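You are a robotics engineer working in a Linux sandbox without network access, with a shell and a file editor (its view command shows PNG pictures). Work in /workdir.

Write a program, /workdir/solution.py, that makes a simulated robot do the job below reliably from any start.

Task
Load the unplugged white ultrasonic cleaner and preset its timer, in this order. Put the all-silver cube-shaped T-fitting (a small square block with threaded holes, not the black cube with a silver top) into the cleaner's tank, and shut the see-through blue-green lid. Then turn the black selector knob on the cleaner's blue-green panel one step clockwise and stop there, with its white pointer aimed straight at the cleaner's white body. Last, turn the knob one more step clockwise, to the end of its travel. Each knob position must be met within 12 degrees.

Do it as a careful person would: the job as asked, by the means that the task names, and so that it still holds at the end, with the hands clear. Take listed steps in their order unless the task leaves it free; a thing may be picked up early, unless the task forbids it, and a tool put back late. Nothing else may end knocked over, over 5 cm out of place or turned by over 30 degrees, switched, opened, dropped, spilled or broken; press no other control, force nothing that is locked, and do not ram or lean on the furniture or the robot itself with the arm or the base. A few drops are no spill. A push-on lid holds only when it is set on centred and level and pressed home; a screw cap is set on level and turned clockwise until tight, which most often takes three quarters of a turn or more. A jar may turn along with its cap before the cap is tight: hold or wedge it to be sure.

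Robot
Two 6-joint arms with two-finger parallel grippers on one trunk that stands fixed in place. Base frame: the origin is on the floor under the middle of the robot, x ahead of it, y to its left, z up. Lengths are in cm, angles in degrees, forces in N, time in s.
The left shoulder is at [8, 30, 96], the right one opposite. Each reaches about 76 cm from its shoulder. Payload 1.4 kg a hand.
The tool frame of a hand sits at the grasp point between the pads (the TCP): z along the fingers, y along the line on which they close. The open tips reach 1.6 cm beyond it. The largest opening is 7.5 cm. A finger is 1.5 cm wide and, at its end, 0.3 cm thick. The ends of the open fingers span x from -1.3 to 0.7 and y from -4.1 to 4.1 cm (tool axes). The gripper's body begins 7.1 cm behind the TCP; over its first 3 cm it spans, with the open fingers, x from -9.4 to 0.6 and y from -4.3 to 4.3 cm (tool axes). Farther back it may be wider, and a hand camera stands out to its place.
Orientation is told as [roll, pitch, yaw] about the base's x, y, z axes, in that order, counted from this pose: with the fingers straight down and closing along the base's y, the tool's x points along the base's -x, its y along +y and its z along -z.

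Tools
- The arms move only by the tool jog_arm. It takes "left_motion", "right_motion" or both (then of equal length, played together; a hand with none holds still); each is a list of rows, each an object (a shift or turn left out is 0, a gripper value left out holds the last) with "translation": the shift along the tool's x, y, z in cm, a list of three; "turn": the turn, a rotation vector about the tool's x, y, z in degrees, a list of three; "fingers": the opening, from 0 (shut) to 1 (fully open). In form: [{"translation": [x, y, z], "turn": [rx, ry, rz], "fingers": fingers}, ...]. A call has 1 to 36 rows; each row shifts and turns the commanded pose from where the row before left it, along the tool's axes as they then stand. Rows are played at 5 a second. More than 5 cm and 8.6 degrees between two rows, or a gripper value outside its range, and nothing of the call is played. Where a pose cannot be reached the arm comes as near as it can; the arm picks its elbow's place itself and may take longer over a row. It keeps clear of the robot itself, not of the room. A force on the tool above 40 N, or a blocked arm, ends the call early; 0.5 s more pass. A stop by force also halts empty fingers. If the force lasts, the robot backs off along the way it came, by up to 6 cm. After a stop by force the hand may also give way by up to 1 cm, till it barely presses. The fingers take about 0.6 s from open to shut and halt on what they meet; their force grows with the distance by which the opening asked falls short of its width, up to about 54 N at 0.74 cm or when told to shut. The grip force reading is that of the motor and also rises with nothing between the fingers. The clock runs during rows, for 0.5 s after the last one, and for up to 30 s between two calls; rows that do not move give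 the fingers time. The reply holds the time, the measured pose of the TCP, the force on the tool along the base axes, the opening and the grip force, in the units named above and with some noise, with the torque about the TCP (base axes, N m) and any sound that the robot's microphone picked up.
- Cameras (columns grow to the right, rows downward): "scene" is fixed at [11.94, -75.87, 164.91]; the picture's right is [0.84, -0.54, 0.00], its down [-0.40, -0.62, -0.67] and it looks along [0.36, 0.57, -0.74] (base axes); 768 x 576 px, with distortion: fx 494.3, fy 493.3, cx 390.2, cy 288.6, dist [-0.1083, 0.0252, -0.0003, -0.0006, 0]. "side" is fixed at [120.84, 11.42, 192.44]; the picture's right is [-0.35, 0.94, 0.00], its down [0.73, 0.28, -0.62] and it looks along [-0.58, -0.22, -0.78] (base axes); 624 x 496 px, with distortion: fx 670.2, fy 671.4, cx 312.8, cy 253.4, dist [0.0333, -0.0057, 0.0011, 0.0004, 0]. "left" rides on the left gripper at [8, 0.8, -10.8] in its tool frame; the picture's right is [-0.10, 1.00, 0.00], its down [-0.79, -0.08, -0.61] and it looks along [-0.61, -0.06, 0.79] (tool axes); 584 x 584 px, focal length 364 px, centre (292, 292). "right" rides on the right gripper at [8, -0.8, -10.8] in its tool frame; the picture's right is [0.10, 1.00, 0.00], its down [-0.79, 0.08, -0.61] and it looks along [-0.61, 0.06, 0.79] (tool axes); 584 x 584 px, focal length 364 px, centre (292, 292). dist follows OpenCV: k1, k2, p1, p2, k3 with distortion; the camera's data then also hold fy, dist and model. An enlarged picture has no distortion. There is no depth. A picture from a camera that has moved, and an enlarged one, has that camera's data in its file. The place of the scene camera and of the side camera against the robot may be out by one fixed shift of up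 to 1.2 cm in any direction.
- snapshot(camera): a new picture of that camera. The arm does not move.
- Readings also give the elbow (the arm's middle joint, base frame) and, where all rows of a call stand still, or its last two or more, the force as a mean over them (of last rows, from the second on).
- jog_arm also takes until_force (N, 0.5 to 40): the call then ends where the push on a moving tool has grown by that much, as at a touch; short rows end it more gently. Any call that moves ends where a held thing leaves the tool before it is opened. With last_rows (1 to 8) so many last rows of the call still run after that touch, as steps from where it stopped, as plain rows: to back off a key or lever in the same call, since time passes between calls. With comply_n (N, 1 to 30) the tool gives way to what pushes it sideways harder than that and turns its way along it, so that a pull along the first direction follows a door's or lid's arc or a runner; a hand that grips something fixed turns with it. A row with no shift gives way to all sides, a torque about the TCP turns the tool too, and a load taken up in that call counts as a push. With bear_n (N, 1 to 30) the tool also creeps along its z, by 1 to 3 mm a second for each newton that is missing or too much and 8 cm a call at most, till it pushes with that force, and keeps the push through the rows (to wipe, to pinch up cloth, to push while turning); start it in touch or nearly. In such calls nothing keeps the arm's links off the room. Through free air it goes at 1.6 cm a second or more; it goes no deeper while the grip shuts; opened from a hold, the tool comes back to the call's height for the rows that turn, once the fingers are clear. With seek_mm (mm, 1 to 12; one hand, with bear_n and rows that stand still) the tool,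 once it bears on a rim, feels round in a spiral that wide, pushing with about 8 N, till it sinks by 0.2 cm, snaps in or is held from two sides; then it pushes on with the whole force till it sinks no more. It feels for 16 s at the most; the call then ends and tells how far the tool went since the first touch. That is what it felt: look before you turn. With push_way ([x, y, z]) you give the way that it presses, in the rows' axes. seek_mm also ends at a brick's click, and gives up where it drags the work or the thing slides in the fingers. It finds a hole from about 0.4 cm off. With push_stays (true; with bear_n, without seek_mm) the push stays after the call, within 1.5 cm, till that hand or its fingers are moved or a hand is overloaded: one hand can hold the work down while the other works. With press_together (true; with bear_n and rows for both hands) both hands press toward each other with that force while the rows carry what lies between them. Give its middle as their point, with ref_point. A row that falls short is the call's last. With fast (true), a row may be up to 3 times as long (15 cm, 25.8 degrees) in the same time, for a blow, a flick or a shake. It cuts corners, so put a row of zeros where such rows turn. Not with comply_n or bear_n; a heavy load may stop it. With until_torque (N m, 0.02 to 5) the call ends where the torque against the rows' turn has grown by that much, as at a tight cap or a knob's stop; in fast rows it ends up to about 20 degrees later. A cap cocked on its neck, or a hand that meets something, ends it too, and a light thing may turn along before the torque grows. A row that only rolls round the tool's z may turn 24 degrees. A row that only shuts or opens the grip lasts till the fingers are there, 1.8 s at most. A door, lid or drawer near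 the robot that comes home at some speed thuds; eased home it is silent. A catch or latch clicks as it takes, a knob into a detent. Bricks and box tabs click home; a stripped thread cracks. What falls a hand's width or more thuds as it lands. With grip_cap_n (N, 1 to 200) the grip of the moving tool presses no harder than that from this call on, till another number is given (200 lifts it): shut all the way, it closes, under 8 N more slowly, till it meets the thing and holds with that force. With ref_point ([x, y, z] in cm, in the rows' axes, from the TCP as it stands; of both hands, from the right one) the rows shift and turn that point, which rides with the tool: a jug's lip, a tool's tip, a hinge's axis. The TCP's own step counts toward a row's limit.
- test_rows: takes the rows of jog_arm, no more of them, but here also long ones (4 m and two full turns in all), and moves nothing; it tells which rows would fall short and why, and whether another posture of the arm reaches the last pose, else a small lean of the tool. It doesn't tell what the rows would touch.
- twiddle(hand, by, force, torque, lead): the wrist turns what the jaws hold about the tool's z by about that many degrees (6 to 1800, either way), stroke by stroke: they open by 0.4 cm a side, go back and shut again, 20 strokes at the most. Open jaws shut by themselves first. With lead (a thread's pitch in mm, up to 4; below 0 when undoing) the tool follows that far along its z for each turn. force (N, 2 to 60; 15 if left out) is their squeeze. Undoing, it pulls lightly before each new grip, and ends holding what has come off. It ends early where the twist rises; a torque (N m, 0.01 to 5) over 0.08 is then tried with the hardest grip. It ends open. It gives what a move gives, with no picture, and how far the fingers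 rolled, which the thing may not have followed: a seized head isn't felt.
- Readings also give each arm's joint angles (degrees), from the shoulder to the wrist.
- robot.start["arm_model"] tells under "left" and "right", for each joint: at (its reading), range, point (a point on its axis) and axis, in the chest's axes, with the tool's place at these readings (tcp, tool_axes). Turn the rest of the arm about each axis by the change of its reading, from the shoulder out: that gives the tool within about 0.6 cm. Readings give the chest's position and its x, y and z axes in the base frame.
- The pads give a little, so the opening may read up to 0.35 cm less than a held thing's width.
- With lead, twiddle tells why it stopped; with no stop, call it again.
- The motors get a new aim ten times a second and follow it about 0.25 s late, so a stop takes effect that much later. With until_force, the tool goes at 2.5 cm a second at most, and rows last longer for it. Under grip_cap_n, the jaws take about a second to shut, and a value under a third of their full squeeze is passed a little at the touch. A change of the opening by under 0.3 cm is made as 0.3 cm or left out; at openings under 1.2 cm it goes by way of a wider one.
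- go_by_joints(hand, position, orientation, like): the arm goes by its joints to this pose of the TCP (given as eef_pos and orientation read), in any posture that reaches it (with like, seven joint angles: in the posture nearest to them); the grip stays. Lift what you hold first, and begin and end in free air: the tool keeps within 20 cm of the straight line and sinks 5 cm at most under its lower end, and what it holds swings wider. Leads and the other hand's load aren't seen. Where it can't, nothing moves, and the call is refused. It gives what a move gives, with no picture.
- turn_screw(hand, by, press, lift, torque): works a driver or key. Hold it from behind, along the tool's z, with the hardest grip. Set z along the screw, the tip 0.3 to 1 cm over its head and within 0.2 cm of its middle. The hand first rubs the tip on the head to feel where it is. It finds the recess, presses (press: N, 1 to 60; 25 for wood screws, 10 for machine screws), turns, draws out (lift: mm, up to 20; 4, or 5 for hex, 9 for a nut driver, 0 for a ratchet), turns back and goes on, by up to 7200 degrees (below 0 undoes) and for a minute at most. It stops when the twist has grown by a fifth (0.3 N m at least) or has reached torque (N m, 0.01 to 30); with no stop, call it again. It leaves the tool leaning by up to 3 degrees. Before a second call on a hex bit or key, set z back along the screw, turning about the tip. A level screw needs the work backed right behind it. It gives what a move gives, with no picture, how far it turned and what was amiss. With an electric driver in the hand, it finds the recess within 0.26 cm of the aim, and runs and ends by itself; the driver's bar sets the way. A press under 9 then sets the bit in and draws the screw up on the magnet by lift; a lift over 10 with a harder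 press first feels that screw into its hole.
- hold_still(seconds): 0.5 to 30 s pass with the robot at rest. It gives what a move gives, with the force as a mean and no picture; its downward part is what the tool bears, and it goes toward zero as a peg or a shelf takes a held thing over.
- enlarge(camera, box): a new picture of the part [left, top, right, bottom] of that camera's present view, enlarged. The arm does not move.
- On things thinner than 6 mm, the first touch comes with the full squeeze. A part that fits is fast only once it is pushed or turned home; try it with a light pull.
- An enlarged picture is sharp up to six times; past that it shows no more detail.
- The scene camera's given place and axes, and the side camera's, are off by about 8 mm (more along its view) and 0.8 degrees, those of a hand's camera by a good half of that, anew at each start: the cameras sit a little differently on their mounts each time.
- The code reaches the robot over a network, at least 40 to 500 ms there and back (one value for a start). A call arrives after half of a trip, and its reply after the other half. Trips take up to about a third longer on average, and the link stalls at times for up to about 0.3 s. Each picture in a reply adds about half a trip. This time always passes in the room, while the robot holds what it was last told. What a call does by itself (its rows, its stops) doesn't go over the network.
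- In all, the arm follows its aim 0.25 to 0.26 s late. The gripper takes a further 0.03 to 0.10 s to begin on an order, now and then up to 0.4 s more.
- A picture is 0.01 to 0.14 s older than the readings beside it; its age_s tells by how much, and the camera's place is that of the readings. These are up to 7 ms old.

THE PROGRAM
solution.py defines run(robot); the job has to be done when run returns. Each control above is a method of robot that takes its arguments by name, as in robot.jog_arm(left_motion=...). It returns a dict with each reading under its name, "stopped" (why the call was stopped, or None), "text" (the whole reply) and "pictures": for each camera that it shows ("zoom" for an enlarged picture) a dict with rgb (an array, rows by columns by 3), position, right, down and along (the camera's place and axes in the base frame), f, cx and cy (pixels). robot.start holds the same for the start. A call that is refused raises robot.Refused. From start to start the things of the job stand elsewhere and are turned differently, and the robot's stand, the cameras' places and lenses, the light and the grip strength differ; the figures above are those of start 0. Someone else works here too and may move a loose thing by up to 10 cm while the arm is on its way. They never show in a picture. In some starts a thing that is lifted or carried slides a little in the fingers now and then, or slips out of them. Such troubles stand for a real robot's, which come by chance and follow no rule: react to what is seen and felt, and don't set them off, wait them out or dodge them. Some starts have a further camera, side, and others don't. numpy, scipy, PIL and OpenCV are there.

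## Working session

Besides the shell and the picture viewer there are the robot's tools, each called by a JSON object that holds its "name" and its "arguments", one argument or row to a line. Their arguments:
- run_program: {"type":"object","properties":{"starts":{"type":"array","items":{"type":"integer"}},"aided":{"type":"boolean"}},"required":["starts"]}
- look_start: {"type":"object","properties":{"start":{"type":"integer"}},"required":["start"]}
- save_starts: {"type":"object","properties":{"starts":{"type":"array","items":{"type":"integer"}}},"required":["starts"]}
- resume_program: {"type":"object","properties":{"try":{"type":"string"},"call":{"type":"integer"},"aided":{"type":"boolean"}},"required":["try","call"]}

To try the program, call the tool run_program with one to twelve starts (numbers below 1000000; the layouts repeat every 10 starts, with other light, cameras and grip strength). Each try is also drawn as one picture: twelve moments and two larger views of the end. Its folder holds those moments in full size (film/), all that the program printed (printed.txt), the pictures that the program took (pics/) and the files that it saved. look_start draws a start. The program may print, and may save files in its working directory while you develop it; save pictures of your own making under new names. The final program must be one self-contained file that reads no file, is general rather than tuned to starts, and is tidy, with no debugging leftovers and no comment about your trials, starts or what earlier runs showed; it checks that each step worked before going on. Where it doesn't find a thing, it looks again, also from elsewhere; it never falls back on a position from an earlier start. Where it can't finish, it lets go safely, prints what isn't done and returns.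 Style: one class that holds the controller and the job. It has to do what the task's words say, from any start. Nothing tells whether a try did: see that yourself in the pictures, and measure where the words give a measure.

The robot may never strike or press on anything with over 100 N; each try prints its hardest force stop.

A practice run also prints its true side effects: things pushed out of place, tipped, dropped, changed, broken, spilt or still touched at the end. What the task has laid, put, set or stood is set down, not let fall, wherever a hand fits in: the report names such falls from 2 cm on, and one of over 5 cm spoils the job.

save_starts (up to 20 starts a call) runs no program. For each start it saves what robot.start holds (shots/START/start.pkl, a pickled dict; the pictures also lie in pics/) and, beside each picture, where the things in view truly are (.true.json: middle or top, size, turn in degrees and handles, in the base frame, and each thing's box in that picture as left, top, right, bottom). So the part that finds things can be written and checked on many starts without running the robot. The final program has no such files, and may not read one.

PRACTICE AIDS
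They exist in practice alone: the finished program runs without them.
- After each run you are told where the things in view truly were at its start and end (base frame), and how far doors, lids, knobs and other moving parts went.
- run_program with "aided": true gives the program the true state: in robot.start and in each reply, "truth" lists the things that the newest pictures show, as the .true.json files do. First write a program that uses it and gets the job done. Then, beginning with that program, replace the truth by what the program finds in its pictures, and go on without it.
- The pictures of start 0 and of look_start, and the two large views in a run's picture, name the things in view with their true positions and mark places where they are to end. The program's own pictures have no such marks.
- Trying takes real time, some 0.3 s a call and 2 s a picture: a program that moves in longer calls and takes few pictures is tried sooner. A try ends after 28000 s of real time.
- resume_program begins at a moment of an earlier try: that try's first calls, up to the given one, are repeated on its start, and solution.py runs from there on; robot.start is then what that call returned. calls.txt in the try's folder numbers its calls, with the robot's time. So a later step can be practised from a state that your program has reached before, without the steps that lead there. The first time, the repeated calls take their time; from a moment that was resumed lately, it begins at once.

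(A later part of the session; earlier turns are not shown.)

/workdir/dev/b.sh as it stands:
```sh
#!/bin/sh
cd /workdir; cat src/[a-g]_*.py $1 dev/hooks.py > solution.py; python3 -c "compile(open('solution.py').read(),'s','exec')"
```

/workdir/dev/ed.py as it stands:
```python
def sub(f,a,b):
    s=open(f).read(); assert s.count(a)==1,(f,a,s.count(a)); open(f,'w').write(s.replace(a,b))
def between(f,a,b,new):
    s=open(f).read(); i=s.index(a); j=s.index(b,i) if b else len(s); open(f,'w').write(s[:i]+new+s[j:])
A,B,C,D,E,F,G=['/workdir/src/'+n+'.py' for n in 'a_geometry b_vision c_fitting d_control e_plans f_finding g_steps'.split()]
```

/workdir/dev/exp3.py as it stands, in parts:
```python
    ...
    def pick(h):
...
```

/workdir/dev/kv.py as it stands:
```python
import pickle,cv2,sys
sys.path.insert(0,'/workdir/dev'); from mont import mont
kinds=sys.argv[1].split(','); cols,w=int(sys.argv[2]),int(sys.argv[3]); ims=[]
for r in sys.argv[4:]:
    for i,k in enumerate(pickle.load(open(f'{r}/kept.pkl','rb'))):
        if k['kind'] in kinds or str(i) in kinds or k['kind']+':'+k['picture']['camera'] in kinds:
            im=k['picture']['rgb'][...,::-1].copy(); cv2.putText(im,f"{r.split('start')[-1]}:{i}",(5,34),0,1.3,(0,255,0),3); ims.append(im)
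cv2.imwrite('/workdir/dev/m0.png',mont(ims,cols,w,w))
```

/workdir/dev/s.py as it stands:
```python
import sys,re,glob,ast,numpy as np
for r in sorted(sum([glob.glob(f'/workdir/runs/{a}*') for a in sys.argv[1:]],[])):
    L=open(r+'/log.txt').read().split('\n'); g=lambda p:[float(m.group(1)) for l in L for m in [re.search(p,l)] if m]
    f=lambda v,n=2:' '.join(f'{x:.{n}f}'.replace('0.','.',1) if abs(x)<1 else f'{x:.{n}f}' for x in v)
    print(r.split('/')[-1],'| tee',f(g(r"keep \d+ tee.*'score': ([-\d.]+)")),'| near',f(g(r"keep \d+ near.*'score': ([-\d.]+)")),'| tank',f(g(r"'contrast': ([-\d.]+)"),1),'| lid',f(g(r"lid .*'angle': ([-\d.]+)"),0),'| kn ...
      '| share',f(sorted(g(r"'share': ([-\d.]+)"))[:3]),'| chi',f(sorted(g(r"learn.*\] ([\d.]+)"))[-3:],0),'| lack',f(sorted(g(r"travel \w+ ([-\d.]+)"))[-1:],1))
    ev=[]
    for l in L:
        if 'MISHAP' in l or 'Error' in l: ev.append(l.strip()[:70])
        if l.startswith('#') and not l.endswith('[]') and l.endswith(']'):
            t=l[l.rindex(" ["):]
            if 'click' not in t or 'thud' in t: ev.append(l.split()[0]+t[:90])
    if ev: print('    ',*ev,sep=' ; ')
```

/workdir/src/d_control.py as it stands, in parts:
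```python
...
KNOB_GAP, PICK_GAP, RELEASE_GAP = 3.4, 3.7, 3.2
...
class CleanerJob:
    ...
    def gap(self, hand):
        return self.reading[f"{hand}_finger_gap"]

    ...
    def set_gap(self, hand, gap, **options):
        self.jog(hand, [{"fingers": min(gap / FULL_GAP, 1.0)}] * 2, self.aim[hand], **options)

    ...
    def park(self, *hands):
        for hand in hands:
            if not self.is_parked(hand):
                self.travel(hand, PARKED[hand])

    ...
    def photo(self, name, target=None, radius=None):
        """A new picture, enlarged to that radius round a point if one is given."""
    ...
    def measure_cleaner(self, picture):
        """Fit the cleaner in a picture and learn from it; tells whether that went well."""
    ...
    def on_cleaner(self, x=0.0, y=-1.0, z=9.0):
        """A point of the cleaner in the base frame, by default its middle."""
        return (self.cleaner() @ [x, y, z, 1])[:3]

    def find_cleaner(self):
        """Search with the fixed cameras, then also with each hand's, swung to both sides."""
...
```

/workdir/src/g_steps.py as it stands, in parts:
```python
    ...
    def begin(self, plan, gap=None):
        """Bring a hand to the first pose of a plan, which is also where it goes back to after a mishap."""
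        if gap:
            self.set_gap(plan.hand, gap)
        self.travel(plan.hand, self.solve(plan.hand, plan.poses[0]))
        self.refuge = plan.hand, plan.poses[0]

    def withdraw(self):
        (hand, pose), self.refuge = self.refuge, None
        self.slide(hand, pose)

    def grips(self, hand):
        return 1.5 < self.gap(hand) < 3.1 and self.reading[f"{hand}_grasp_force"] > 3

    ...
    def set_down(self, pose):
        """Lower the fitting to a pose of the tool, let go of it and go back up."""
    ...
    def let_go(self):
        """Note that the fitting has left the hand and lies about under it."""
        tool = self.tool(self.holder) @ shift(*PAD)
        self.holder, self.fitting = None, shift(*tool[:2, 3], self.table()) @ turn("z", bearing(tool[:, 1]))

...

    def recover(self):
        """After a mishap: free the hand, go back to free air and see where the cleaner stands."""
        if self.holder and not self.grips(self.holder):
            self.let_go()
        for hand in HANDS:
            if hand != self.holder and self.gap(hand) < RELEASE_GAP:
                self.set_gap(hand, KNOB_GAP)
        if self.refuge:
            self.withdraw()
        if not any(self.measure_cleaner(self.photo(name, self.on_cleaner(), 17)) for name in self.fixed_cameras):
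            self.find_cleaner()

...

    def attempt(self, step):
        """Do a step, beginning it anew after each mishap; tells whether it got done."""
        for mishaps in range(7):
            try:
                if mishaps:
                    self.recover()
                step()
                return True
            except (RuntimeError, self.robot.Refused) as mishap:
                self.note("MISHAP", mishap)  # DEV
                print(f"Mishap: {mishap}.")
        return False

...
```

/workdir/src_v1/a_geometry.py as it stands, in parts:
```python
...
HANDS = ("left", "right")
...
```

```bash
cd /workdir; python3 dev/s.py 016 | cut -c1-330; grep -e leads -e INJECT -e "TRUTH tee" runs/016_start25/log.txt | cut -c1-150 | uniq | head -8;  grep -e leads -e INJECT -e "TRUTH tee" -e "plan_pick" -e "keep.* tee" -e "grip_cap" runs/016_start27/log.txt | cut -c1-170 | uniq | head -30; python3 dev/kv.py tee,near,last 6 240 runs/016_start27
```

```text
016_start20 | tee .92 .31 .48 .97 .72 .70 | near .77 .67 .87 .82 | tank 1.3 | lid 0 | knob -50 0 0 50 | share .51 .57 .69 | chi 4 6 7 | lack .3
     ; MISHAP injected slip
016_start24 | tee .92 .57 .56 .92 .82 .81 | near .82 .73 .85 .57 | tank 1.2 | lid 1 | knob -50 -1 -2 50 | share .61 .65 .68 | chi 7 9 16 | lack .2
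     ; MISHAP injected slip
016_start25 | tee .90 .51 .53 .60 .60 .66 .82 .64 .74 .66 .67 .64 .79 .66 .66 .82 .54 .63 .78 .74 .57 .79 .67 .66 .57 .56 .67 .68 .53 .58 .73 .60 .49 .67 .66 .62 .74 .72 .64 .58 .65 .72 .72 .50 .42 .58 .54 .44 .85 .52 .53 .68 .59 .45 .48 .39 .39 .56 .51 .63 .57 .52 .53 .57 .36 .40 .47 .46 .44 .61 .60 .65 .82 .75 .63 .72 .64 .60 
     ; #37 ['heard: thud'] ; MISHAP injected slip ; MISHAP the fitting was not found ; MISHAP the fitting was not found ; MISHAP the fitting is out of reach ; MISHAP the fitting is out of reach ; MISHAP the fitting was not found ; MISHAP the fitting was not found
016_start27 | tee .92 .66 .39 .88 .78 .60 | near .81 .74 .74 .71 | tank 2.0 | lid 0 | knob -50 -0 -0 50 | share .60 .67 .69 | chi 6 6 15 | lack .3
     ; MISHAP injected slip ; #82 ['heard: thud']
   TRUTH tee fitting [[60.7, -34.5, 77.0], -127.0, 0, None]
   leads (0.9, 62.0, -35.0) (0.88, 60.0, -35.0) (0.82, 43.0, -36.0) (0.71, 98.0, 9.0)
   TRUTH tee fitting [[60.7, -34.4, 77.0], -126.0, 0, None]
   TRUTH tee fitting [[60.2, -34.4, 80.3], -126.0, 1, None]
   TRUTH tee fitting [[76.5, -6.8, 77.3], 51.0, 90, None]
   INJECT 11 25
   TRUTH tee fitting [[76.7, -6.6, 77.2], 51.0, 90, None]
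   TRUTH tee fitting [[76.7, -6.5, 77.2], 51.0, 90, None]
   TRUTH tee fitting [[60.7, -34.5, 77.0], -127.0, 0, None]
   leads (0.91, 60.0, -34.0) (0.82, 60.0, -34.0) (0.82, 43.0, -35.0) (0.67, 98.0, -46.0)
   keep 4 tee right {'score': 0.9200000166893005, 'rating': 0.87, 'at': [60.8, -34.8, 75.95], 'face': 0, 'yaw': 55.0}
   keep 5 tee right {'score': 0.6600000262260437, 'rating': 0.61, 'at': [48.4, -29.3, 75.95], 'face': 0, 'yaw': 80.0}
   keep 6 tee right {'score': 0.38999998569488525, 'rating': 0.34, 'at': [71.7, -24.0, 75.95], 'face': 0, 'yaw': 70.0}
   plan_pick right 0.63 4.38 [ 0. 25.  0.] [0.35 1.58]
#34 jog_arm {'right_motion': 2, 'grip_cap_n': 200} 49.4 [60.48, -35.08, 78.23] F [-2.4, -0.2, -0.2] M [-0.06, 0.04, 0.05] gap 2.3 57.9 None []
   TRUTH tee fitting [[60.7, -34.4, 77.1], -127.0, 0, None]
   TRUTH tee fitting [[60.2, -34.3, 80.9], -127.0, 1, None]
   TRUTH tee fitting [[56.4, -25.2, 77.0], -110.0, 0, None]
   INJECT 5 17
   leads (0.99, 56.0, -24.0) (0.91, 61.0, -27.0) (0.86, 61.0, -25.0) (0.84, 56.0, -26.0)
   keep 11 tee right {'score': 0.8799999952316284, 'rating': 0.93, 'at': [56.4, -25.1, 76.01], 'face': 2, 'yaw': 160.0}
   keep 12 tee right {'score': 0.7799999713897705, 'rating': 0.83, 'at': [60.7, -25.9, 76.01], 'face': 3, 'yaw': 115.0}
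   keep 13 tee right {'score': 0.6000000238418579, 'rating': 0.65, 'at': [57.9, -28.9, 76.01], 'face': 3, 'yaw': 140.0}
   plan_pick right -0.4 4.38 [180.  25.   0.] [1.38 1.74]
#60 jog_arm {'right_motion': 2, 'grip_cap_n': 200} 96.1 [55.55, -24.9, 77.88] F [-5.0, -1.4, 1.8] M [-0.03, 0.04, 0.05] gap 2.3 58.2 None []
   TRUTH tee fitting [[56.4, -25.3, 77.0], -110.0, 0, None]
   TRUTH tee fitting [[55.8, -25.4, 80.0], -110.0, 2, None]
   TRUTH tee fitting [[57.2, -2.6, 91.7], -101.0, 11, None]
   TRUTH tee fitting [[57.0, -2.8, 86.8], -101.0, 10, None]
   TRUTH tee fitting [[57.6, -2.3, 85.6], -101.0, 11, None]
   TRUTH tee fitting [[57.4, -2.5, 82.7], -101.0, 10, None]
   TRUTH tee fitting [[57.3, -2.4, 82.0], -100.0, 0, None]
#102 jog_arm {'left_motion': 2, 'grip_cap_n': 15} 182.1 [47.43, 4.65, 83.17] F [0.0, 0.4, 0.4] M [0.13, 0.17, -0.06] gap 2.38 16.6 None []
#118 jog_arm {'left_motion': 2, 'grip_cap_n': 15} 210.0 [47.31, 4.81, 83.09] F [-0.4, 1.4, 1.7] M [0.01, 0.05, -0.07] gap 2.42 12.5 None []
```

View /workdir/dev/m0.png

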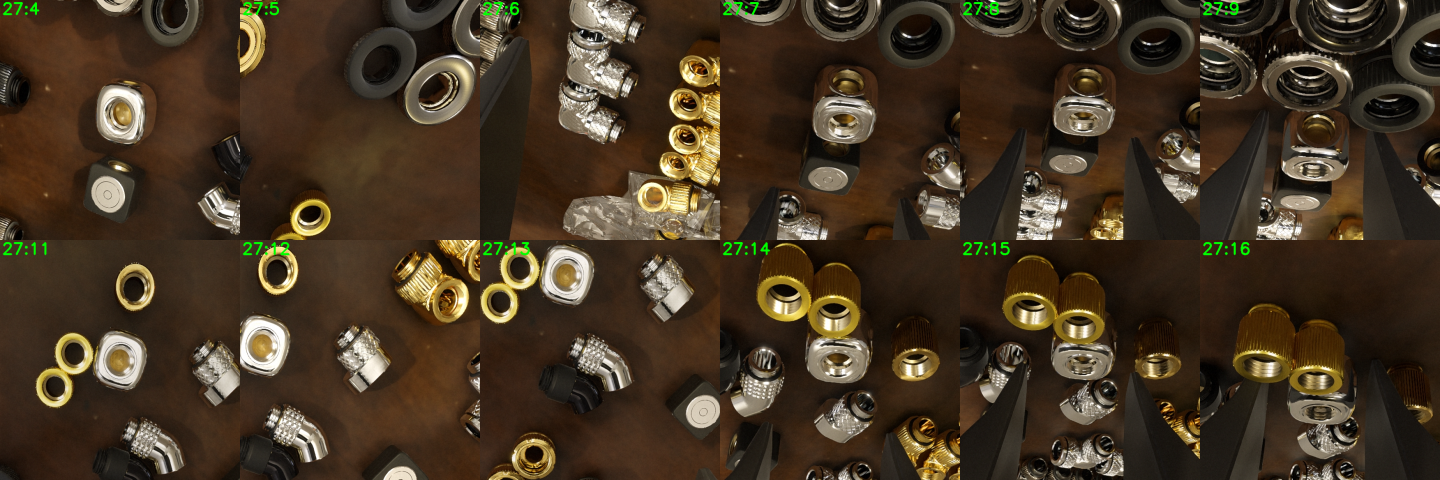

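```bash
cd /workdir; python3 - <<'EOF'
exec(open('dev/ed.py').read())
between(G,'    def recover(self):','    def attempt','''    def disengage(self):
        """Open any hand that does not hold the fitting, and go back to free air."""
        if self.holder and not self.grips(self.holder):
            self.let_go()
        for hand in HANDS:
            if hand != self.holder and self.gap(hand) < RELEASE_GAP:
                self.set_gap(hand, KNOB_GAP)
        if self.refuge:
            self.withdraw()

    def recover(self):
        """After a mishap: disengage and see where the cleaner stands."""
        self.disengage()
        if not any(self.measure_cleaner(self.photo(name, self.on_cleaner(), 17)) for name in self.fixed_cameras):
            self.find_cleaner()

    def stand_clear(self):
        """Put the fitting back if it is still held, and raise both arms."""
        self.disengage()
        if self.holder:
            self.begin(self.pick)
            self.set_down(self.pick.poses[-1])
        self.park(*HANDS)

''')
sub(G,'except (RuntimeError, self.robot.Refused) as mishap:','except (RuntimeError, ValueError, cv2.error, self.robot.Refused) as mishap:')
EOF
dev/b.sh
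```

```text
(no output)
```

{"name": "run_program", "arguments": {
  "starts": [100,101,102,103,104,105,106,107,108,109],
  "aided": true
}}

```text
start 100: the program ran to its end; ended at 158 s after 102 calls; force stops 0; side effects: none; picture: runs/017_start100/film.png
truly, at the start (base frame, cm): tee fitting middle [64.2, -38.0, 77.0], turned -127.0 degrees; ultrasonic cleaner middle [57.7, -6.8, 81.4], turned -41.0 degrees; cleaner lid middle [65.0, 1.4, 93.7], turned to 105.0 degrees (shut 0.0, open 105.0); cleaner timer dial middle [50.3, -9.3, 81.9], turned to -50.0 degrees (shut -50.0, open 50.0); zip bag middle [37.3, -52.3, 76.4], turned -135.0 degrees; zip bag middle [39.5, -50.8, 76.5], turned -135.0 degrees; zip bag middle [43.5, -49.4, 76.6], turned -135.0 degrees; zip bag middle [40.7, -46.6, 76.6], turned -136.0 degrees; zip bag middle [42.2, -50.5, 77.0], turned -139.0 degrees; zip bag middle [45.3, -44.7, 76.4], turned -135.0 degrees; foil pouch middle [49.0, -66.0, 76.9], turned -136.0 degrees; fitting collar middle [51.2, -50.7, 77.6], turned 175.0 degrees; wide compression fitting middle [51.2, -50.7, 77.1], turned 175.0 degrees; foil pouch middle [52.6, -59.3, 77.0], turned -135.0 degrees; fitting collar middle [52.7, -48.4, 77.6], turned 30.0 degrees; fitting collar middle [46.7, -38.6, 77.6], turned -135.0 degrees
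truly, at the end (base frame, cm): tee fitting middle [60.8, -4.0, 82.0], turned -131.0 degrees; ultrasonic cleaner middle [57.7, -6.8, 81.4], turned -41.0 degrees; cleaner lid middle [59.1, -5.2, 87.3], turned to -0.0 degrees (shut 0.0, open 105.0); cleaner timer dial middle [50.3, -9.3, 81.9], turned to 50.0 degrees (shut -50.0, open 50.0); fitting collar middle [46.7, -38.6, 77.6], turned -135.0 degrees; zip bag middle [40.7, -46.6, 76.6], turned -136.0 degrees; barbed fitting middle [46.7, -38.6, 77.1], turned -135.0 degrees; fitting collar middle [48.1, -36.1, 77.4], turned -63.0 degrees; zip bag middle [42.2, -50.5, 77.0], turned -139.0 degrees; zip bag middle [45.3, -44.7, 76.4], turned -135.0 degrees; zip bag middle [39.5, -50.8, 76.5], turned -135.0 degrees; fitting collar middle [49.8, -37.9, 77.4], turned -35.0 degrees; hose fitting middle [48.1, -36.1, 76.9], turned -63.0 degrees; fitting collar middle [50.0, -34.0, 77.4], turned -61.0 degrees; zip bag middle [43.5, -49.4, 76.6], turned -135.0 degrees; hose fitting middle [49.8, -37.9, 76.9], turned -35.0 degrees
truly, parts that move: cleaner lid turns from 0 (shut) to 105 (open) degrees: 105 at the start, -0 to 105 on the way, -0 at the end; cleaner timer dial turns from -50 (shut) to 50 (open) degrees: -50 at the start, -50 to 50 on the way, 50 at the end; cleaner start button slides from 0 (shut) to 2 (open) mm: -0 at the start, -0 to -0 on the way, -0 at the end; elbow fitting swivel turns from 0 (shut) to 360 (open) degrees: -0 at the start, -0 to -0 on the way, -0 at the end; elbow fitting swivel turns from 0 (shut) to 360 (open) degrees: -0 at the start, -0 to -0 on the way, -0 at the end; elbow fitting swivel turns from 0 (shut) to 360 (open) degrees: -0 at the start, -0 to -0 on the way, -0 at the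 end; angled fitting swivel turns from 0 (shut) to 360 (open) degrees: 0 at the start, 0 to 0 on the way, 0 at the end; angled fitting swivel turns from 0 (shut) to 360 (open) degrees: 0 at the start, 0 to 0 on the way, 0 at the end
The fitting is in the tank, the lid is shut and the timer is set.

start 101: the program ran to its end; ended at 188 s after 121 calls; force stops 0; side effects: none; picture: runs/017_start101/film.png
truly, at the start (base frame, cm): tee fitting middle [60.7, -34.5, 77.0], turned -127.0 degrees; ultrasonic cleaner middle [55.6, 5.5, 81.4], turned 18.0 degrees; cleaner lid middle [52.2, 15.9, 93.7], turned to 105.0 degrees (shut 0.0, open 105.0); cleaner timer dial middle [53.9, -2.3, 81.9], turned to -50.0 degrees (shut -50.0, open 50.0); zip bag middle [33.8, -48.7, 76.4], turned -135.0 degrees; zip bag middle [35.9, -47.3, 76.5], turned -135.0 degrees; zip bag middle [40.0, -45.9, 76.6], turned -135.0 degrees; zip bag middle [38.7, -47.0, 77.0], turned -139.0 degrees; zip bag middle [37.1, -43.0, 76.6], turned -136.0 degrees; zip bag middle [41.8, -41.2, 76.4], turned -135.0 degrees; foil pouch middle [45.5, -62.5, 76.9], turned -136.0 degrees; fitting collar middle [47.7, -47.1, 77.6], turned 175.0 degrees; wide compression fitting middle [47.7, -47.1, 77.1], turned 175.0 degrees; foil pouch middle [49.1, -55.8, 77.0], turned -135.0 degrees; fitting collar middle [49.2, -44.9, 77.6], turned 30.0 degrees; wide compression fitting middle [49.2, -44.9, 77.1], turned 30.0 degrees
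truly, at the end (base frame, cm): tee fitting middle [53.6, 7.2, 82.0], turned -162.0 degrees; ultrasonic cleaner middle [55.6, 5.4, 81.4], turned 18.0 degrees; cleaner lid middle [54.9, 7.5, 87.3], turned to -0.0 degrees (shut 0.0, open 105.0); cleaner timer dial middle [53.9, -2.3, 81.9], turned to 50.0 degrees (shut -50.0, open 50.0); fitting collar middle [43.1, -35.1, 77.6], turned -135.0 degrees; zip bag middle [38.7, -47.0, 77.0], turned -139.0 degrees; barbed fitting middle [43.1, -35.1, 77.1], turned -135.0 degrees; zip bag middle [37.1, -43.0, 76.6], turned -136.0 degrees; fitting collar middle [44.6, -32.5, 77.4], turned -63.0 degrees; zip bag middle [41.8, -41.2, 76.4], turned -135.0 degrees; fitting collar middle [46.2, -34.3, 77.4], turned -35.0 degrees; hose fitting middle [44.6, -32.5, 76.9], turned -63.0 degrees; zip bag middle [35.9, -47.3, 76.5], turned -135.0 degrees; zip bag middle [40.0, -45.9, 76.6], turned -135.0 degrees; hose fitting middle [46.2, -34.3, 76.9], turned -35.0 degrees; fitting collar middle [46.5, -30.5, 77.4], turned -61.0 degrees
truly, parts that move: cleaner lid turns from 0 (shut) to 105 (open) degrees: 105 at the start, -0 to 105 on the way, -0 at the end; cleaner timer dial turns from -50 (shut) to 50 (open) degrees: -50 at the start, -50 to 50 on the way, 50 at the end; cleaner start button slides from 0 (shut) to 2 (open) mm: -0 at the start, -0 to -0 on the way, -0 at the end; elbow fitting swivel turns from 0 (shut) to 360 (open) degrees: -0 at the start, -0 to -0 on the way, -0 at the end; elbow fitting swivel turns from 0 (shut) to 360 (open) degrees: -0 at the start, -0 to -0 on the way, -0 at the end; elbow fitting swivel turns from 0 (shut) to 360 (open) degrees: -0 at the start, -0 to -0 on the way, -0 at the end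; angled fitting swivel turns from 0 (shut) to 360 (open) degrees: 0 at the start, 0 to 0 on the way, 0 at the end; angled fitting swivel turns from 0 (shut) to 360 (open) degrees: 0 at the start, 0 to 0 on the way, 0 at the end
The fitting is in the tank, the lid is shut and the timer is set.

start 102: the program ran to its end; ended at 160 s after 101 calls; force stops 0; side effects: none; picture: runs/017_start102/film.png
truly, at the start (base frame, cm): tee fitting middle [60.7, -34.5, 77.0], turned -127.0 degrees; ultrasonic cleaner middle [48.1, -4.5, 81.4], turned -57.0 degrees; cleaner lid middle [57.3, 1.5, 93.7], turned to 105.0 degrees (shut 0.0, open 105.0); cleaner timer dial middle [40.3, -4.9, 81.9], turned to -50.0 degrees (shut -50.0, open 50.0); zip bag middle [33.8, -48.7, 76.4], turned -135.0 degrees; zip bag middle [35.9, -47.3, 76.5], turned -135.0 degrees; zip bag middle [40.0, -45.9, 76.6], turned -135.0 degrees; zip bag middle [38.7, -47.0, 77.0], turned -139.0 degrees; zip bag middle [37.1, -43.0, 76.6], turned -136.0 degrees; foil pouch middle [45.5, -62.5, 76.9], turned -136.0 degrees; zip bag middle [41.8, -41.2, 76.4], turned -135.0 degrees; foil pouch middle [49.1, -55.8, 77.0], turned -135.0 degrees; fitting collar middle [47.7, -47.1, 77.6], turned 175.0 degrees; wide compression fitting middle [47.7, -47.1, 77.1], turned 175.0 degrees; foil pouch middle [51.0, -63.1, 77.0], turned -136.0 degrees; fitting collar middle [49.2, -44.9, 77.6], turned 30.0 degrees
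truly, at the end (base frame, cm): tee fitting middle [51.4, -2.5, 82.0], turned -148.0 degrees; ultrasonic cleaner middle [48.1, -4.5, 81.4], turned -57.0 degrees; cleaner lid middle [49.9, -3.4, 87.3], turned to -0.0 degrees (shut 0.0, open 105.0); cleaner timer dial middle [40.2, -4.9, 81.9], turned to 50.0 degrees (shut -50.0, open 50.0); fitting collar middle [43.1, -35.1, 77.6], turned -135.0 degrees; zip bag middle [37.1, -43.0, 76.6], turned -136.0 degrees; zip bag middle [38.7, -47.0, 77.0], turned -139.0 degrees; barbed fitting middle [43.1, -35.1, 77.1], turned -135.0 degrees; fitting collar middle [44.6, -32.5, 77.4], turned -63.0 degrees; zip bag middle [41.8, -41.2, 76.4], turned -135.0 degrees; fitting collar middle [46.2, -34.3, 77.4], turned -35.0 degrees; zip bag middle [35.9, -47.3, 76.5], turned -135.0 degrees; hose fitting middle [44.6, -32.5, 76.9], turned -63.0 degrees; zip bag middle [40.0, -45.9, 76.6], turned -135.0 degrees; hose fitting middle [46.2, -34.3, 76.9], turned -35.0 degrees; fitting collar middle [46.5, -30.5, 77.4], turned -61.0 degrees
truly, parts that move: cleaner lid turns from 0 (shut) to 105 (open) degrees: 105 at the start, -0 to 105 on the way, -0 at the end; cleaner timer dial turns from -50 (shut) to 50 (open) degrees: -50 at the start, -50 to 50 on the way, 50 at the end; cleaner start button slides from 0 (shut) to 2 (open) mm: -0 at the start, -0 to -0 on the way, -0 at the end; elbow fitting swivel turns from 0 (shut) to 360 (open) degrees: -0 at the start, -0 to -0 on the way, -0 at the end; elbow fitting swivel turns from 0 (shut) to 360 (open) degrees: -0 at the start, -0 to -0 on the way, -0 at the end; elbow fitting swivel turns from 0 (shut) to 360 (open) degrees: -0 at the start, -0 to -0 on the way, -0 at the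 end; angled fitting swivel turns from 0 (shut) to 360 (open) degrees: 0 at the start, 0 to 0 on the way, 0 at the end; angled fitting swivel turns from 0 (shut) to 360 (open) degrees: 0 at the start, 0 to 0 on the way, 0 at the end
The fitting is in the tank, the lid is shut and the timer is set.

start 103: the program ran to its end; ended at 313 s after 186 calls; force stops 0; side effects: none; picture: runs/017_start103/film.png
truly, at the start (base frame, cm): tee fitting middle [64.2, -31.0, 77.0], turned -127.0 degrees; ultrasonic cleaner middle [59.4, 8.0, 81.5], turned -180.0 degrees; cleaner lid middle [59.4, -3.0, 93.7], turned to 105.0 degrees (shut 0.0, open 105.0); cleaner timer dial middle [63.4, 14.8, 82.0], turned to -50.0 degrees (shut -50.0, open 50.0); fitting collar middle [46.7, -31.6, 77.6], turned -135.0 degrees; barbed fitting middle [46.7, -31.6, 77.1], turned -135.0 degrees; fitting collar middle [48.1, -29.0, 77.4], turned -63.0 degrees; hose fitting middle [48.1, -29.0, 76.9], turned -63.0 degrees; zip bag middle [45.3, -37.7, 76.4], turned -135.0 degrees; fitting collar middle [49.8, -30.8, 77.4], turned -35.0 degrees; zip bag middle [40.7, -39.5, 76.6], turned -136.0 degrees; fitting collar middle [50.0, -27.0, 77.4], turned -61.0 degrees; hose fitting middle [49.8, -30.8, 76.9], turned -35.0 degrees; zip bag middle [42.2, -43.5, 77.0], turned -139.0 degrees; hose fitting middle [50.0, -27.0, 76.9], turned -61.0 degrees; fitting collar middle [51.6, -28.7, 77.4], turned -33.0 degrees
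truly, at the end (base frame, cm): tee fitting middle [59.8, 5.5, 82.1], turned -165.0 degrees; ultrasonic cleaner middle [59.4, 8.0, 81.5], turned 180.0 degrees; cleaner lid middle [59.4, 5.9, 87.3], turned to -0.0 degrees (shut 0.0, open 105.0); cleaner timer dial middle [63.4, 14.8, 82.0], turned to 50.0 degrees (shut -50.0, open 50.0); zip bag middle [40.7, -39.5, 76.6], turned -136.0 degrees; zip bag middle [42.2, -43.5, 77.0], turned -139.0 degrees; zip bag middle [39.5, -43.7, 76.5], turned -135.0 degrees; zip bag middle [43.5, -42.3, 76.6], turned -135.0 degrees; zip bag middle [37.3, -45.2, 76.4], turned -135.0 degrees; zip bag middle [45.3, -37.7, 76.4], turned -135.0 degrees; fitting collar middle [46.7, -31.6, 77.6], turned -135.0 degrees; barbed fitting middle [46.7, -31.6, 77.1], turned -135.0 degrees; fitting collar middle [48.1, -29.0, 77.4], turned -63.0 degrees; fitting collar middle [49.8, -30.8, 77.4], turned -35.0 degrees; fitting collar middle [51.2, -43.6, 77.6], turned 175.0 degrees; hose fitting middle [48.1, -29.0, 76.9], turned -63.0 degrees
truly, parts that move: cleaner lid turns from 0 (shut) to 105 (open) degrees: 105 at the start, -0 to 105 on the way, -0 at the end; cleaner timer dial turns from -50 (shut) to 50 (open) degrees: -50 at the start, -50 to 50 on the way, 50 at the end; cleaner start button slides from 0 (shut) to 2 (open) mm: -0 at the start, -0 to -0 on the way, -0 at the end; elbow fitting swivel turns from 0 (shut) to 360 (open) degrees: -0 at the start, -0 to -0 on the way, -0 at the end; elbow fitting swivel turns from 0 (shut) to 360 (open) degrees: -0 at the start, -0 to -0 on the way, -0 at the end; elbow fitting swivel turns from 0 (shut) to 360 (open) degrees: -0 at the start, -0 to -0 on the way, -0 at the end; angled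 fitting swivel turns from 0 (shut) to 360 (open) degrees: 0 at the start, 0 to 0 on the way, 0 at the end; angled fitting swivel turns from 0 (shut) to 360 (open) degrees: 0 at the start, 0 to 0 on the way, 0 at the end
The fitting is in the tank, the lid is shut and the timer is set.

start 104: the program ran to its end; ended at 181 s after 102 calls; force stops 0; side effects: none; picture: runs/017_start104/film.png
truly, at the start (base frame, cm): tee fitting middle [64.2, -31.0, 77.0], turned -127.0 degrees; ultrasonic cleaner middle [48.0, 4.5, 81.4], turned -136.0 degrees; cleaner lid middle [55.6, -3.4, 93.7], turned to 105.0 degrees (shut 0.0, open 105.0); cleaner timer dial middle [46.1, 12.1, 81.9], turned to -50.0 degrees (shut -50.0, open 50.0); fitting collar middle [46.7, -31.6, 77.6], turned -135.0 degrees; barbed fitting middle [46.7, -31.6, 77.1], turned -135.0 degrees; fitting collar middle [48.1, -29.0, 77.4], turned -63.0 degrees; hose fitting middle [48.1, -29.0, 76.9], turned -63.0 degrees; zip bag middle [45.3, -37.7, 76.4], turned -135.0 degrees; zip bag middle [40.7, -39.5, 76.6], turned -136.0 degrees; fitting collar middle [49.8, -30.8, 77.4], turned -35.0 degrees; fitting collar middle [50.0, -27.0, 77.4], turned -61.0 degrees; hose fitting middle [49.8, -30.8, 76.9], turned -35.0 degrees; zip bag middle [42.2, -43.5, 77.0], turned -139.0 degrees; hose fitting middle [50.0, -27.0, 76.9], turned -61.0 degrees; fitting collar middle [51.6, -28.7, 77.4], turned -33.0 degrees
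truly, at the end (base frame, cm): tee fitting middle [51.0, 4.2, 82.0], turned -127.0 degrees; ultrasonic cleaner middle [48.0, 4.5, 81.4], turned -136.0 degrees; cleaner lid middle [49.5, 3.0, 87.3], turned to -0.0 degrees (shut 0.0, open 105.0); cleaner timer dial middle [46.1, 12.1, 81.9], turned to 49.2 degrees (shut -50.0, open 50.0); zip bag middle [40.7, -39.5, 76.6], turned -136.0 degrees; zip bag middle [39.5, -43.7, 76.5], turned -135.0 degrees; zip bag middle [42.2, -43.5, 77.0], turned -139.0 degrees; zip bag middle [37.3, -45.2, 76.4], turned -135.0 degrees; zip bag middle [43.5, -42.3, 76.6], turned -135.0 degrees; zip bag middle [45.3, -37.7, 76.4], turned -135.0 degrees; fitting collar middle [46.7, -31.6, 77.6], turned -135.0 degrees; barbed fitting middle [46.7, -31.6, 77.1], turned -135.0 degrees; fitting collar middle [48.1, -29.0, 77.4], turned -63.0 degrees; fitting collar middle [49.8, -30.8, 77.4], turned -35.0 degrees; hose fitting middle [48.1, -29.0, 76.9], turned -63.0 degrees; fitting collar middle [51.2, -43.6, 77.6], turned 175.0 degrees
truly, parts that move: cleaner lid turns from 0 (shut) to 105 (open) degrees: 105 at the start, -0 to 105 on the way, -0 at the end; cleaner timer dial turns from -50 (shut) to 50 (open) degrees: -50 at the start, -50 to 50 on the way, 49.2 at the end; cleaner start button slides from 0 (shut) to 2 (open) mm: -0 at the start, -0 to -0 on the way, -0 at the end; elbow fitting swivel turns from 0 (shut) to 360 (open) degrees: -0 at the start, -0 to -0 on the way, -0 at the end; elbow fitting swivel turns from 0 (shut) to 360 (open) degrees: -0 at the start, -0 to -0 on the way, -0 at the end; elbow fitting swivel turns from 0 (shut) to 360 (open) degrees: -0 at the start, -0 to -0 on the way, -0 at the end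; angled fitting swivel turns from 0 (shut) to 360 (open) degrees: 0 at the start, 0 to 0 on the way, 0 at the end; angled fitting swivel turns from 0 (shut) to 360 (open) degrees: 0 at the start, 0 to 0 on the way, 0 at the end
The fitting is in the tank, the lid is shut and the timer is set.

start 105: the program ran to its end; ended at 161 s after 102 calls; force stops 0; side effects: none; picture: runs/017_start105/film.png
truly, at the start (base frame, cm): tee fitting middle [60.7, -34.5, 77.0], turned -127.0 degrees; ultrasonic cleaner middle [45.3, -3.6, 81.4], turned -133.0 degrees; cleaner lid middle [53.4, -11.0, 93.7], turned to 105.0 degrees (shut 0.0, open 105.0); cleaner timer dial middle [43.1, 4.0, 81.9], turned to -50.0 degrees (shut -50.0, open 50.0); zip bag middle [33.8, -48.7, 76.4], turned -135.0 degrees; zip bag middle [35.9, -47.3, 76.5], turned -135.0 degrees; zip bag middle [40.0, -45.9, 76.6], turned -135.0 degrees; zip bag middle [37.1, -43.0, 76.6], turned -136.0 degrees; zip bag middle [38.7, -47.0, 77.0], turned -139.0 degrees; foil pouch middle [45.5, -62.5, 76.9], turned -136.0 degrees; zip bag middle [41.8, -41.2, 76.4], turned -135.0 degrees; foil pouch middle [49.1, -55.8, 77.0], turned -135.0 degrees; fitting collar middle [47.7, -47.1, 77.6], turned 175.0 degrees; wide compression fitting middle [47.7, -47.1, 77.1], turned 175.0 degrees; foil pouch middle [51.0, -63.1, 77.0], turned -136.0 degrees; foil pouch middle [54.3, -55.0, 78.1], turned -134.0 degrees
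truly, at the end (base frame, cm): tee fitting middle [46.7, -5.1, 82.0], turned 140.0 degrees; ultrasonic cleaner middle [45.3, -3.6, 81.4], turned -133.0 degrees; cleaner lid middle [46.9, -5.0, 87.3], turned to -0.0 degrees (shut 0.0, open 105.0); cleaner timer dial middle [43.0, 4.0, 81.9], turned to 50.0 degrees (shut -50.0, open 50.0); fitting collar middle [43.1, -35.1, 77.6], turned -135.0 degrees; zip bag middle [38.7, -47.0, 77.0], turned -139.0 degrees; zip bag middle [37.1, -43.0, 76.6], turned -136.0 degrees; barbed fitting middle [43.1, -35.1, 77.1], turned -135.0 degrees; fitting collar middle [44.6, -32.5, 77.4], turned -63.0 degrees; zip bag middle [41.8, -41.2, 76.4], turned -135.0 degrees; fitting collar middle [46.2, -34.3, 77.4], turned -35.0 degrees; zip bag middle [35.9, -47.3, 76.5], turned -135.0 degrees; zip bag middle [40.0, -45.9, 76.6], turned -135.0 degrees; hose fitting middle [44.6, -32.5, 76.9], turned -63.0 degrees; hose fitting middle [46.2, -34.3, 76.9], turned -35.0 degrees; fitting collar middle [46.5, -30.5, 77.4], turned -61.0 degrees
truly, parts that move: cleaner lid turns from 0 (shut) to 105 (open) degrees: 105 at the start, -0 to 105 on the way, -0 at the end; cleaner timer dial turns from -50 (shut) to 50 (open) degrees: -50 at the start, -50 to 50 on the way, 50 at the end; cleaner start button slides from 0 (shut) to 2 (open) mm: -0 at the start, -0 to -0 on the way, -0 at the end; elbow fitting swivel turns from 0 (shut) to 360 (open) degrees: -0 at the start, -0 to -0 on the way, -0 at the end; elbow fitting swivel turns from 0 (shut) to 360 (open) degrees: -0 at the start, -0 to -0 on the way, -0 at the end; elbow fitting swivel turns from 0 (shut) to 360 (open) degrees: -0 at the start, -0 to -0 on the way, -0 at the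 end; elbow fitting swivel turns from 0 (shut) to 360 (open) degrees: -0 at the start, -0 to -0 on the way, -0 at the end; angled fitting swivel turns from 0 (shut) to 360 (open) degrees: 0 at the start, 0 to 0 on the way, 0 at the end
The fitting is in the tank, the lid is shut and the timer is set.

start 106: the program ran to its end; ended at 226 s after 148 calls; force stops 0; side effects: none; picture: runs/017_start106/film.png
truly, at the start (base frame, cm): tee fitting middle [64.2, -31.0, 77.0], turned -127.0 degrees; ultrasonic cleaner middle [59.5, 13.8, 81.4], turned -34.0 degrees; cleaner lid middle [65.7, 22.9, 93.7], turned to 105.0 degrees (shut 0.0, open 105.0); cleaner timer dial middle [52.4, 10.4, 81.9], turned to -50.0 degrees (shut -50.0, open 50.0); fitting collar middle [46.7, -31.6, 77.6], turned -135.0 degrees; barbed fitting middle [46.7, -31.6, 77.1], turned -135.0 degrees; fitting collar middle [48.1, -29.0, 77.4], turned -63.0 degrees; hose fitting middle [48.1, -29.0, 76.9], turned -63.0 degrees; zip bag middle [45.3, -37.7, 76.4], turned -135.0 degrees; fitting collar middle [49.8, -30.8, 77.4], turned -35.0 degrees; zip bag middle [40.7, -39.5, 76.6], turned -136.0 degrees; hose fitting middle [49.8, -30.8, 76.9], turned -35.0 degrees; fitting collar middle [50.0, -27.0, 77.4], turned -61.0 degrees; zip bag middle [42.2, -43.5, 77.0], turned -139.0 degrees; hose fitting middle [50.0, -27.0, 76.9], turned -61.0 degrees; fitting collar middle [51.6, -28.7, 77.4], turned -33.0 degrees
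truly, at the end (base frame, cm): tee fitting middle [61.2, 15.6, 82.0], turned -36.0 degrees; ultrasonic cleaner middle [59.5, 13.8, 81.4], turned -34.0 degrees; cleaner lid middle [60.7, 15.6, 87.3], turned to -0.0 degrees (shut 0.0, open 105.0); cleaner timer dial middle [52.4, 10.4, 81.9], turned to 50.0 degrees (shut -50.0, open 50.0); zip bag middle [40.7, -39.5, 76.6], turned -136.0 degrees; zip bag middle [42.2, -43.5, 77.0], turned -139.0 degrees; zip bag middle [39.5, -43.7, 76.5], turned -135.0 degrees; zip bag middle [43.5, -42.3, 76.6], turned -135.0 degrees; zip bag middle [45.3, -37.7, 76.4], turned -135.0 degrees; fitting collar middle [46.7, -31.6, 77.6], turned -135.0 degrees; zip bag middle [37.3, -45.2, 76.4], turned -135.0 degrees; barbed fitting middle [46.7, -31.6, 77.1], turned -135.0 degrees; fitting collar middle [48.1, -29.0, 77.4], turned -63.0 degrees; fitting collar middle [49.8, -30.8, 77.4], turned -35.0 degrees; hose fitting middle [48.1, -29.0, 76.9], turned -63.0 degrees; fitting collar middle [51.2, -43.6, 77.6], turned 175.0 degrees
truly, parts that move: cleaner lid turns from 0 (shut) to 105 (open) degrees: 105 at the start, -0 to 105 on the way, -0 at the end; cleaner timer dial turns from -50 (shut) to 50 (open) degrees: -50 at the start, -50 to 50 on the way, 50 at the end; cleaner start button slides from 0 (shut) to 2 (open) mm: -0 at the start, -0 to -0 on the way, -0 at the end; elbow fitting swivel turns from 0 (shut) to 360 (open) degrees: -0 at the start, -0 to -0 on the way, -0 at the end; elbow fitting swivel turns from 0 (shut) to 360 (open) degrees: -0 at the start, -0 to -0 on the way, -0 at the end; elbow fitting swivel turns from 0 (shut) to 360 (open) degrees: -0 at the start, -0 to -0 on the way, -0 at the end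; elbow fitting swivel turns from 0 (shut) to 360 (open) degrees: -0 at the start, -0 to -0 on the way, -0 at the end; angled fitting swivel turns from 0 (shut) to 360 (open) degrees: 0 at the start, 0 to 0 on the way, 0 at the end
The fitting is in the tank, the lid is shut and the timer is set.

start 107: the program ran to its end; ended at 156 s after 102 calls; force stops 0; side effects: none; picture: runs/017_start107/film.png
truly, at the start (base frame, cm): tee fitting middle [60.7, -34.5, 77.0], turned -127.0 degrees; ultrasonic cleaner middle [53.2, -1.1, 81.4], turned -111.0 degrees; cleaner lid middle [63.4, -5.1, 93.7], turned to 105.0 degrees (shut 0.0, open 105.0); cleaner timer dial middle [48.3, 5.1, 81.9], turned to -50.0 degrees (shut -50.0, open 50.0); zip bag middle [33.8, -48.7, 76.4], turned -135.0 degrees; zip bag middle [35.9, -47.3, 76.5], turned -135.0 degrees; zip bag middle [40.0, -45.9, 76.6], turned -135.0 degrees; zip bag middle [38.7, -47.0, 77.0], turned -139.0 degrees; zip bag middle [37.1, -43.0, 76.6], turned -136.0 degrees; foil pouch middle [45.5, -62.5, 76.9], turned -136.0 degrees; zip bag middle [41.8, -41.2, 76.4], turned -135.0 degrees; fitting collar middle [47.7, -47.1, 77.6], turned 175.0 degrees; foil pouch middle [49.1, -55.8, 77.0], turned -135.0 degrees; wide compression fitting middle [47.7, -47.1, 77.1], turned 175.0 degrees; fitting collar middle [49.2, -44.9, 77.6], turned 30.0 degrees; foil pouch middle [51.0, -63.1, 77.0], turned -136.0 degrees
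truly, at the end (base frame, cm): tee fitting middle [57.7, -2.5, 82.0], turned 167.0 degrees; ultrasonic cleaner middle [53.2, -1.1, 81.4], turned -111.0 degrees; cleaner lid middle [55.2, -1.8, 87.3], turned to -0.0 degrees (shut 0.0, open 105.0); cleaner timer dial middle [48.3, 5.1, 81.9], turned to 50.0 degrees (shut -50.0, open 50.0); fitting collar middle [43.1, -35.1, 77.6], turned -135.0 degrees; zip bag middle [38.7, -47.0, 77.0], turned -139.0 degrees; zip bag middle [37.1, -43.0, 76.6], turned -136.0 degrees; barbed fitting middle [43.1, -35.1, 77.1], turned -135.0 degrees; zip bag middle [41.8, -41.2, 76.4], turned -135.0 degrees; fitting collar middle [44.6, -32.5, 77.4], turned -63.0 degrees; fitting collar middle [46.2, -34.3, 77.4], turned -35.0 degrees; zip bag middle [35.9, -47.3, 76.5], turned -135.0 degrees; zip bag middle [40.0, -45.9, 76.6], turned -135.0 degrees; hose fitting middle [44.6, -32.5, 76.9], turned -63.0 degrees; hose fitting middle [46.2, -34.3, 76.9], turned -35.0 degrees; fitting collar middle [46.5, -30.5, 77.4], turned -61.0 degrees
truly, parts that move: cleaner lid turns from 0 (shut) to 105 (open) degrees: 105 at the start, -0 to 105 on the way, -0 at the end; cleaner timer dial turns from -50 (shut) to 50 (open) degrees: -50 at the start, -50 to 50 on the way, 50 at the end; cleaner start button slides from 0 (shut) to 2 (open) mm: -0 at the start, -0 to -0 on the way, -0 at the end; elbow fitting swivel turns from 0 (shut) to 360 (open) degrees: -0 at the start, -0 to -0 on the way, -0 at the end; elbow fitting swivel turns from 0 (shut) to 360 (open) degrees: -0 at the start, -0 to -0 on the way, -0 at the end; elbow fitting swivel turns from 0 (shut) to 360 (open) degrees: -0 at the start, -0 to -0 on the way, -0 at the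 end; angled fitting swivel turns from 0 (shut) to 360 (open) degrees: 0 at the start, 0 to 0 on the way, 0 at the end; angled fitting swivel turns from 0 (shut) to 360 (open) degrees: 0 at the start, 0 to 0 on the way, 0 at the end
The fitting is in the tank, the lid is shut and the timer is set.

start 108: the program ran to its end; ended at 265 s after 133 calls; force stops 0; side effects: none; picture: runs/017_start108/film.png
truly, at the start (base frame, cm): tee fitting middle [67.8, -27.4, 77.0], turned -127.0 degrees; ultrasonic cleaner middle [59.4, 10.9, 81.4], turned -49.0 degrees; cleaner lid middle [67.7, 18.1, 93.7], turned to 105.0 degrees (shut 0.0, open 105.0); cleaner timer dial middle [51.7, 9.4, 81.9], turned to -50.0 degrees (shut -50.0, open 50.0); zip bag middle [44.2, -36.0, 76.6], turned -136.0 degrees; zip bag middle [45.8, -39.9, 77.0], turned -139.0 degrees; zip bag middle [43.0, -40.2, 76.5], turned -135.0 degrees; zip bag middle [48.9, -34.1, 76.4], turned -135.0 degrees; fitting collar middle [50.2, -28.0, 77.6], turned -135.0 degrees; barbed fitting middle [50.2, -28.0, 77.1], turned -135.0 degrees; zip bag middle [47.1, -38.8, 76.6], turned -135.0 degrees; fitting collar middle [51.6, -25.5, 77.4], turned -63.0 degrees; zip bag middle [40.9, -41.6, 76.4], turned -135.0 degrees; hose fitting middle [51.6, -25.5, 76.9], turned -63.0 degrees; fitting collar middle [53.3, -27.2, 77.4], turned -35.0 degrees; hose fitting middle [53.3, -27.2, 76.9], turned -35.0 degrees
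truly, at the end (base frame, cm): tee fitting middle [62.1, 13.2, 82.0], turned -61.0 degrees; ultrasonic cleaner middle [59.4, 10.9, 81.4], turned -49.0 degrees; cleaner lid middle [61.0, 12.3, 87.3], turned to -0.0 degrees (shut 0.0, open 105.0); cleaner timer dial middle [51.7, 9.4, 81.9], turned to 50.0 degrees (shut -50.0, open 50.0); zip bag middle [43.0, -40.2, 76.5], turned -135.0 degrees; zip bag middle [44.2, -36.0, 76.6], turned -136.0 degrees; zip bag middle [40.9, -41.6, 76.4], turned -135.0 degrees; zip bag middle [45.8, -39.9, 77.0], turned -139.0 degrees; zip bag middle [47.1, -38.8, 76.6], turned -135.0 degrees; zip bag middle [48.9, -34.1, 76.4], turned -135.0 degrees; fitting collar middle [50.2, -28.0, 77.6], turned -135.0 degrees; barbed fitting middle [50.2, -28.0, 77.1], turned -135.0 degrees; fitting collar middle [54.8, -40.1, 77.6], turned 175.0 degrees; fitting collar middle [51.6, -25.5, 77.4], turned -63.0 degrees; wide compression fitting middle [54.8, -40.1, 77.1], turned 175.0 degrees; fitting collar middle [56.2, -37.8, 77.6], turned 30.0 degrees
truly, parts that move: cleaner lid turns from 0 (shut) to 105 (open) degrees: 105 at the start, -0 to 105 on the way, -0 at the end; cleaner timer dial turns from -50 (shut) to 50 (open) degrees: -50 at the start, -50 to 50 on the way, 50 at the end; cleaner start button slides from 0 (shut) to 2 (open) mm: -0 at the start, -0 to -0 on the way, -0 at the end; elbow fitting swivel turns from 0 (shut) to 360 (open) degrees: -0 at the start, -0 to -0 on the way, -0 at the end; elbow fitting swivel turns from 0 (shut) to 360 (open) degrees: -0 at the start, -0 to -0 on the way, -0 at the end; elbow fitting swivel turns from 0 (shut) to 360 (open) degrees: -0 at the start, -0 to -0 on the way, -0 at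 the end; angled fitting swivel turns from 0 (shut) to 360 (open) degrees: 0 at the start, 0 to 0 on the way, 0 at the end; angled fitting swivel turns from 0 (shut) to 360 (open) degrees: 0 at the start, 0 to 0 on the way, 0 at the end
The fitting is in the tank, the lid is shut and the timer is set.

start 109: the program ran to its end; ended at 185 s after 114 calls; force stops 0; side effects: none; picture: runs/017_start109/film.png
truly, at the start (base frame, cm): tee fitting middle [60.7, -34.5, 77.0], turned -127.0 degrees; ultrasonic cleaner middle [50.6, 1.9, 81.4], turned -118.0 degrees; cleaner lid middle [60.3, -3.3, 93.7], turned to 105.0 degrees (shut 0.0, open 105.0); cleaner timer dial middle [46.5, 8.6, 81.9], turned to -50.0 degrees (shut -50.0, open 50.0); zip bag middle [33.8, -48.7, 76.4], turned -135.0 degrees; zip bag middle [35.9, -47.3, 76.5], turned -135.0 degrees; zip bag middle [40.0, -45.9, 76.6], turned -135.0 degrees; zip bag middle [38.7, -47.0, 77.0], turned -139.0 degrees; zip bag middle [37.1, -43.0, 76.6], turned -136.0 degrees; foil pouch middle [45.5, -62.5, 76.9], turned -136.0 degrees; zip bag middle [41.8, -41.2, 76.4], turned -135.0 degrees; fitting collar middle [47.7, -47.1, 77.6], turned 175.0 degrees; foil pouch middle [49.1, -55.8, 77.0], turned -135.0 degrees; wide compression fitting middle [47.7, -47.1, 77.1], turned 175.0 degrees; fitting collar middle [49.2, -44.9, 77.6], turned 30.0 degrees; foil pouch middle [51.0, -63.1, 77.0], turned -136.0 degrees
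truly, at the end (base frame, cm): tee fitting middle [55.0, -0.1, 82.0], turned -95.0 degrees; ultrasonic cleaner middle [50.6, 1.9, 81.4], turned -118.0 degrees; cleaner lid middle [52.5, 0.9, 87.3], turned to -0.0 degrees (shut 0.0, open 105.0); cleaner timer dial middle [46.5, 8.6, 81.9], turned to 50.0 degrees (shut -50.0, open 50.0); fitting collar middle [43.1, -35.1, 77.6], turned -135.0 degrees; zip bag middle [37.1, -43.0, 76.6], turned -136.0 degrees; zip bag middle [38.7, -47.0, 77.0], turned -139.0 degrees; barbed fitting middle [43.1, -35.1, 77.1], turned -135.0 degrees; zip bag middle [41.8, -41.2, 76.4], turned -135.0 degrees; fitting collar middle [44.6, -32.5, 77.4], turned -63.0 degrees; zip bag middle [35.9, -47.3, 76.5], turned -135.0 degrees; zip bag middle [40.0, -45.9, 76.6], turned -135.0 degrees; fitting collar middle [46.2, -34.3, 77.4], turned -35.0 degrees; hose fitting middle [44.6, -32.5, 76.9], turned -63.0 degrees; hose fitting middle [46.2, -34.3, 76.9], turned -35.0 degrees; fitting collar middle [46.5, -30.5, 77.4], turned -61.0 degrees
truly, parts that move: cleaner lid turns from 0 (shut) to 105 (open) degrees: 105 at the start, -0 to 105 on the way, -0 at the end; cleaner timer dial turns from -50 (shut) to 50 (open) degrees: -50 at the start, -50 to 50 on the way, 50 at the end; cleaner start button slides from 0 (shut) to 2 (open) mm: -0 at the start, -0 to -0 on the way, -0 at the end; elbow fitting swivel turns from 0 (shut) to 360 (open) degrees: -0 at the start, -0 to -0 on the way, -0 at the end; elbow fitting swivel turns from 0 (shut) to 360 (open) degrees: -0 at the start, -0 to -0 on the way, -0 at the end; elbow fitting swivel turns from 0 (shut) to 360 (open) degrees: -0 at the start, -0 to -0 on the way, -0 at the end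; angled fitting swivel turns from 0 (shut) to 360 (open) degrees: 0 at the start, 0 to 0 on the way, 0 at the end; angled fitting swivel turns from 0 (shut) to 360 (open) degrees: 0 at the start, 0 to 0 on the way, 0 at the end
The fitting is in the tank, the lid is shut and the timer is set.
```

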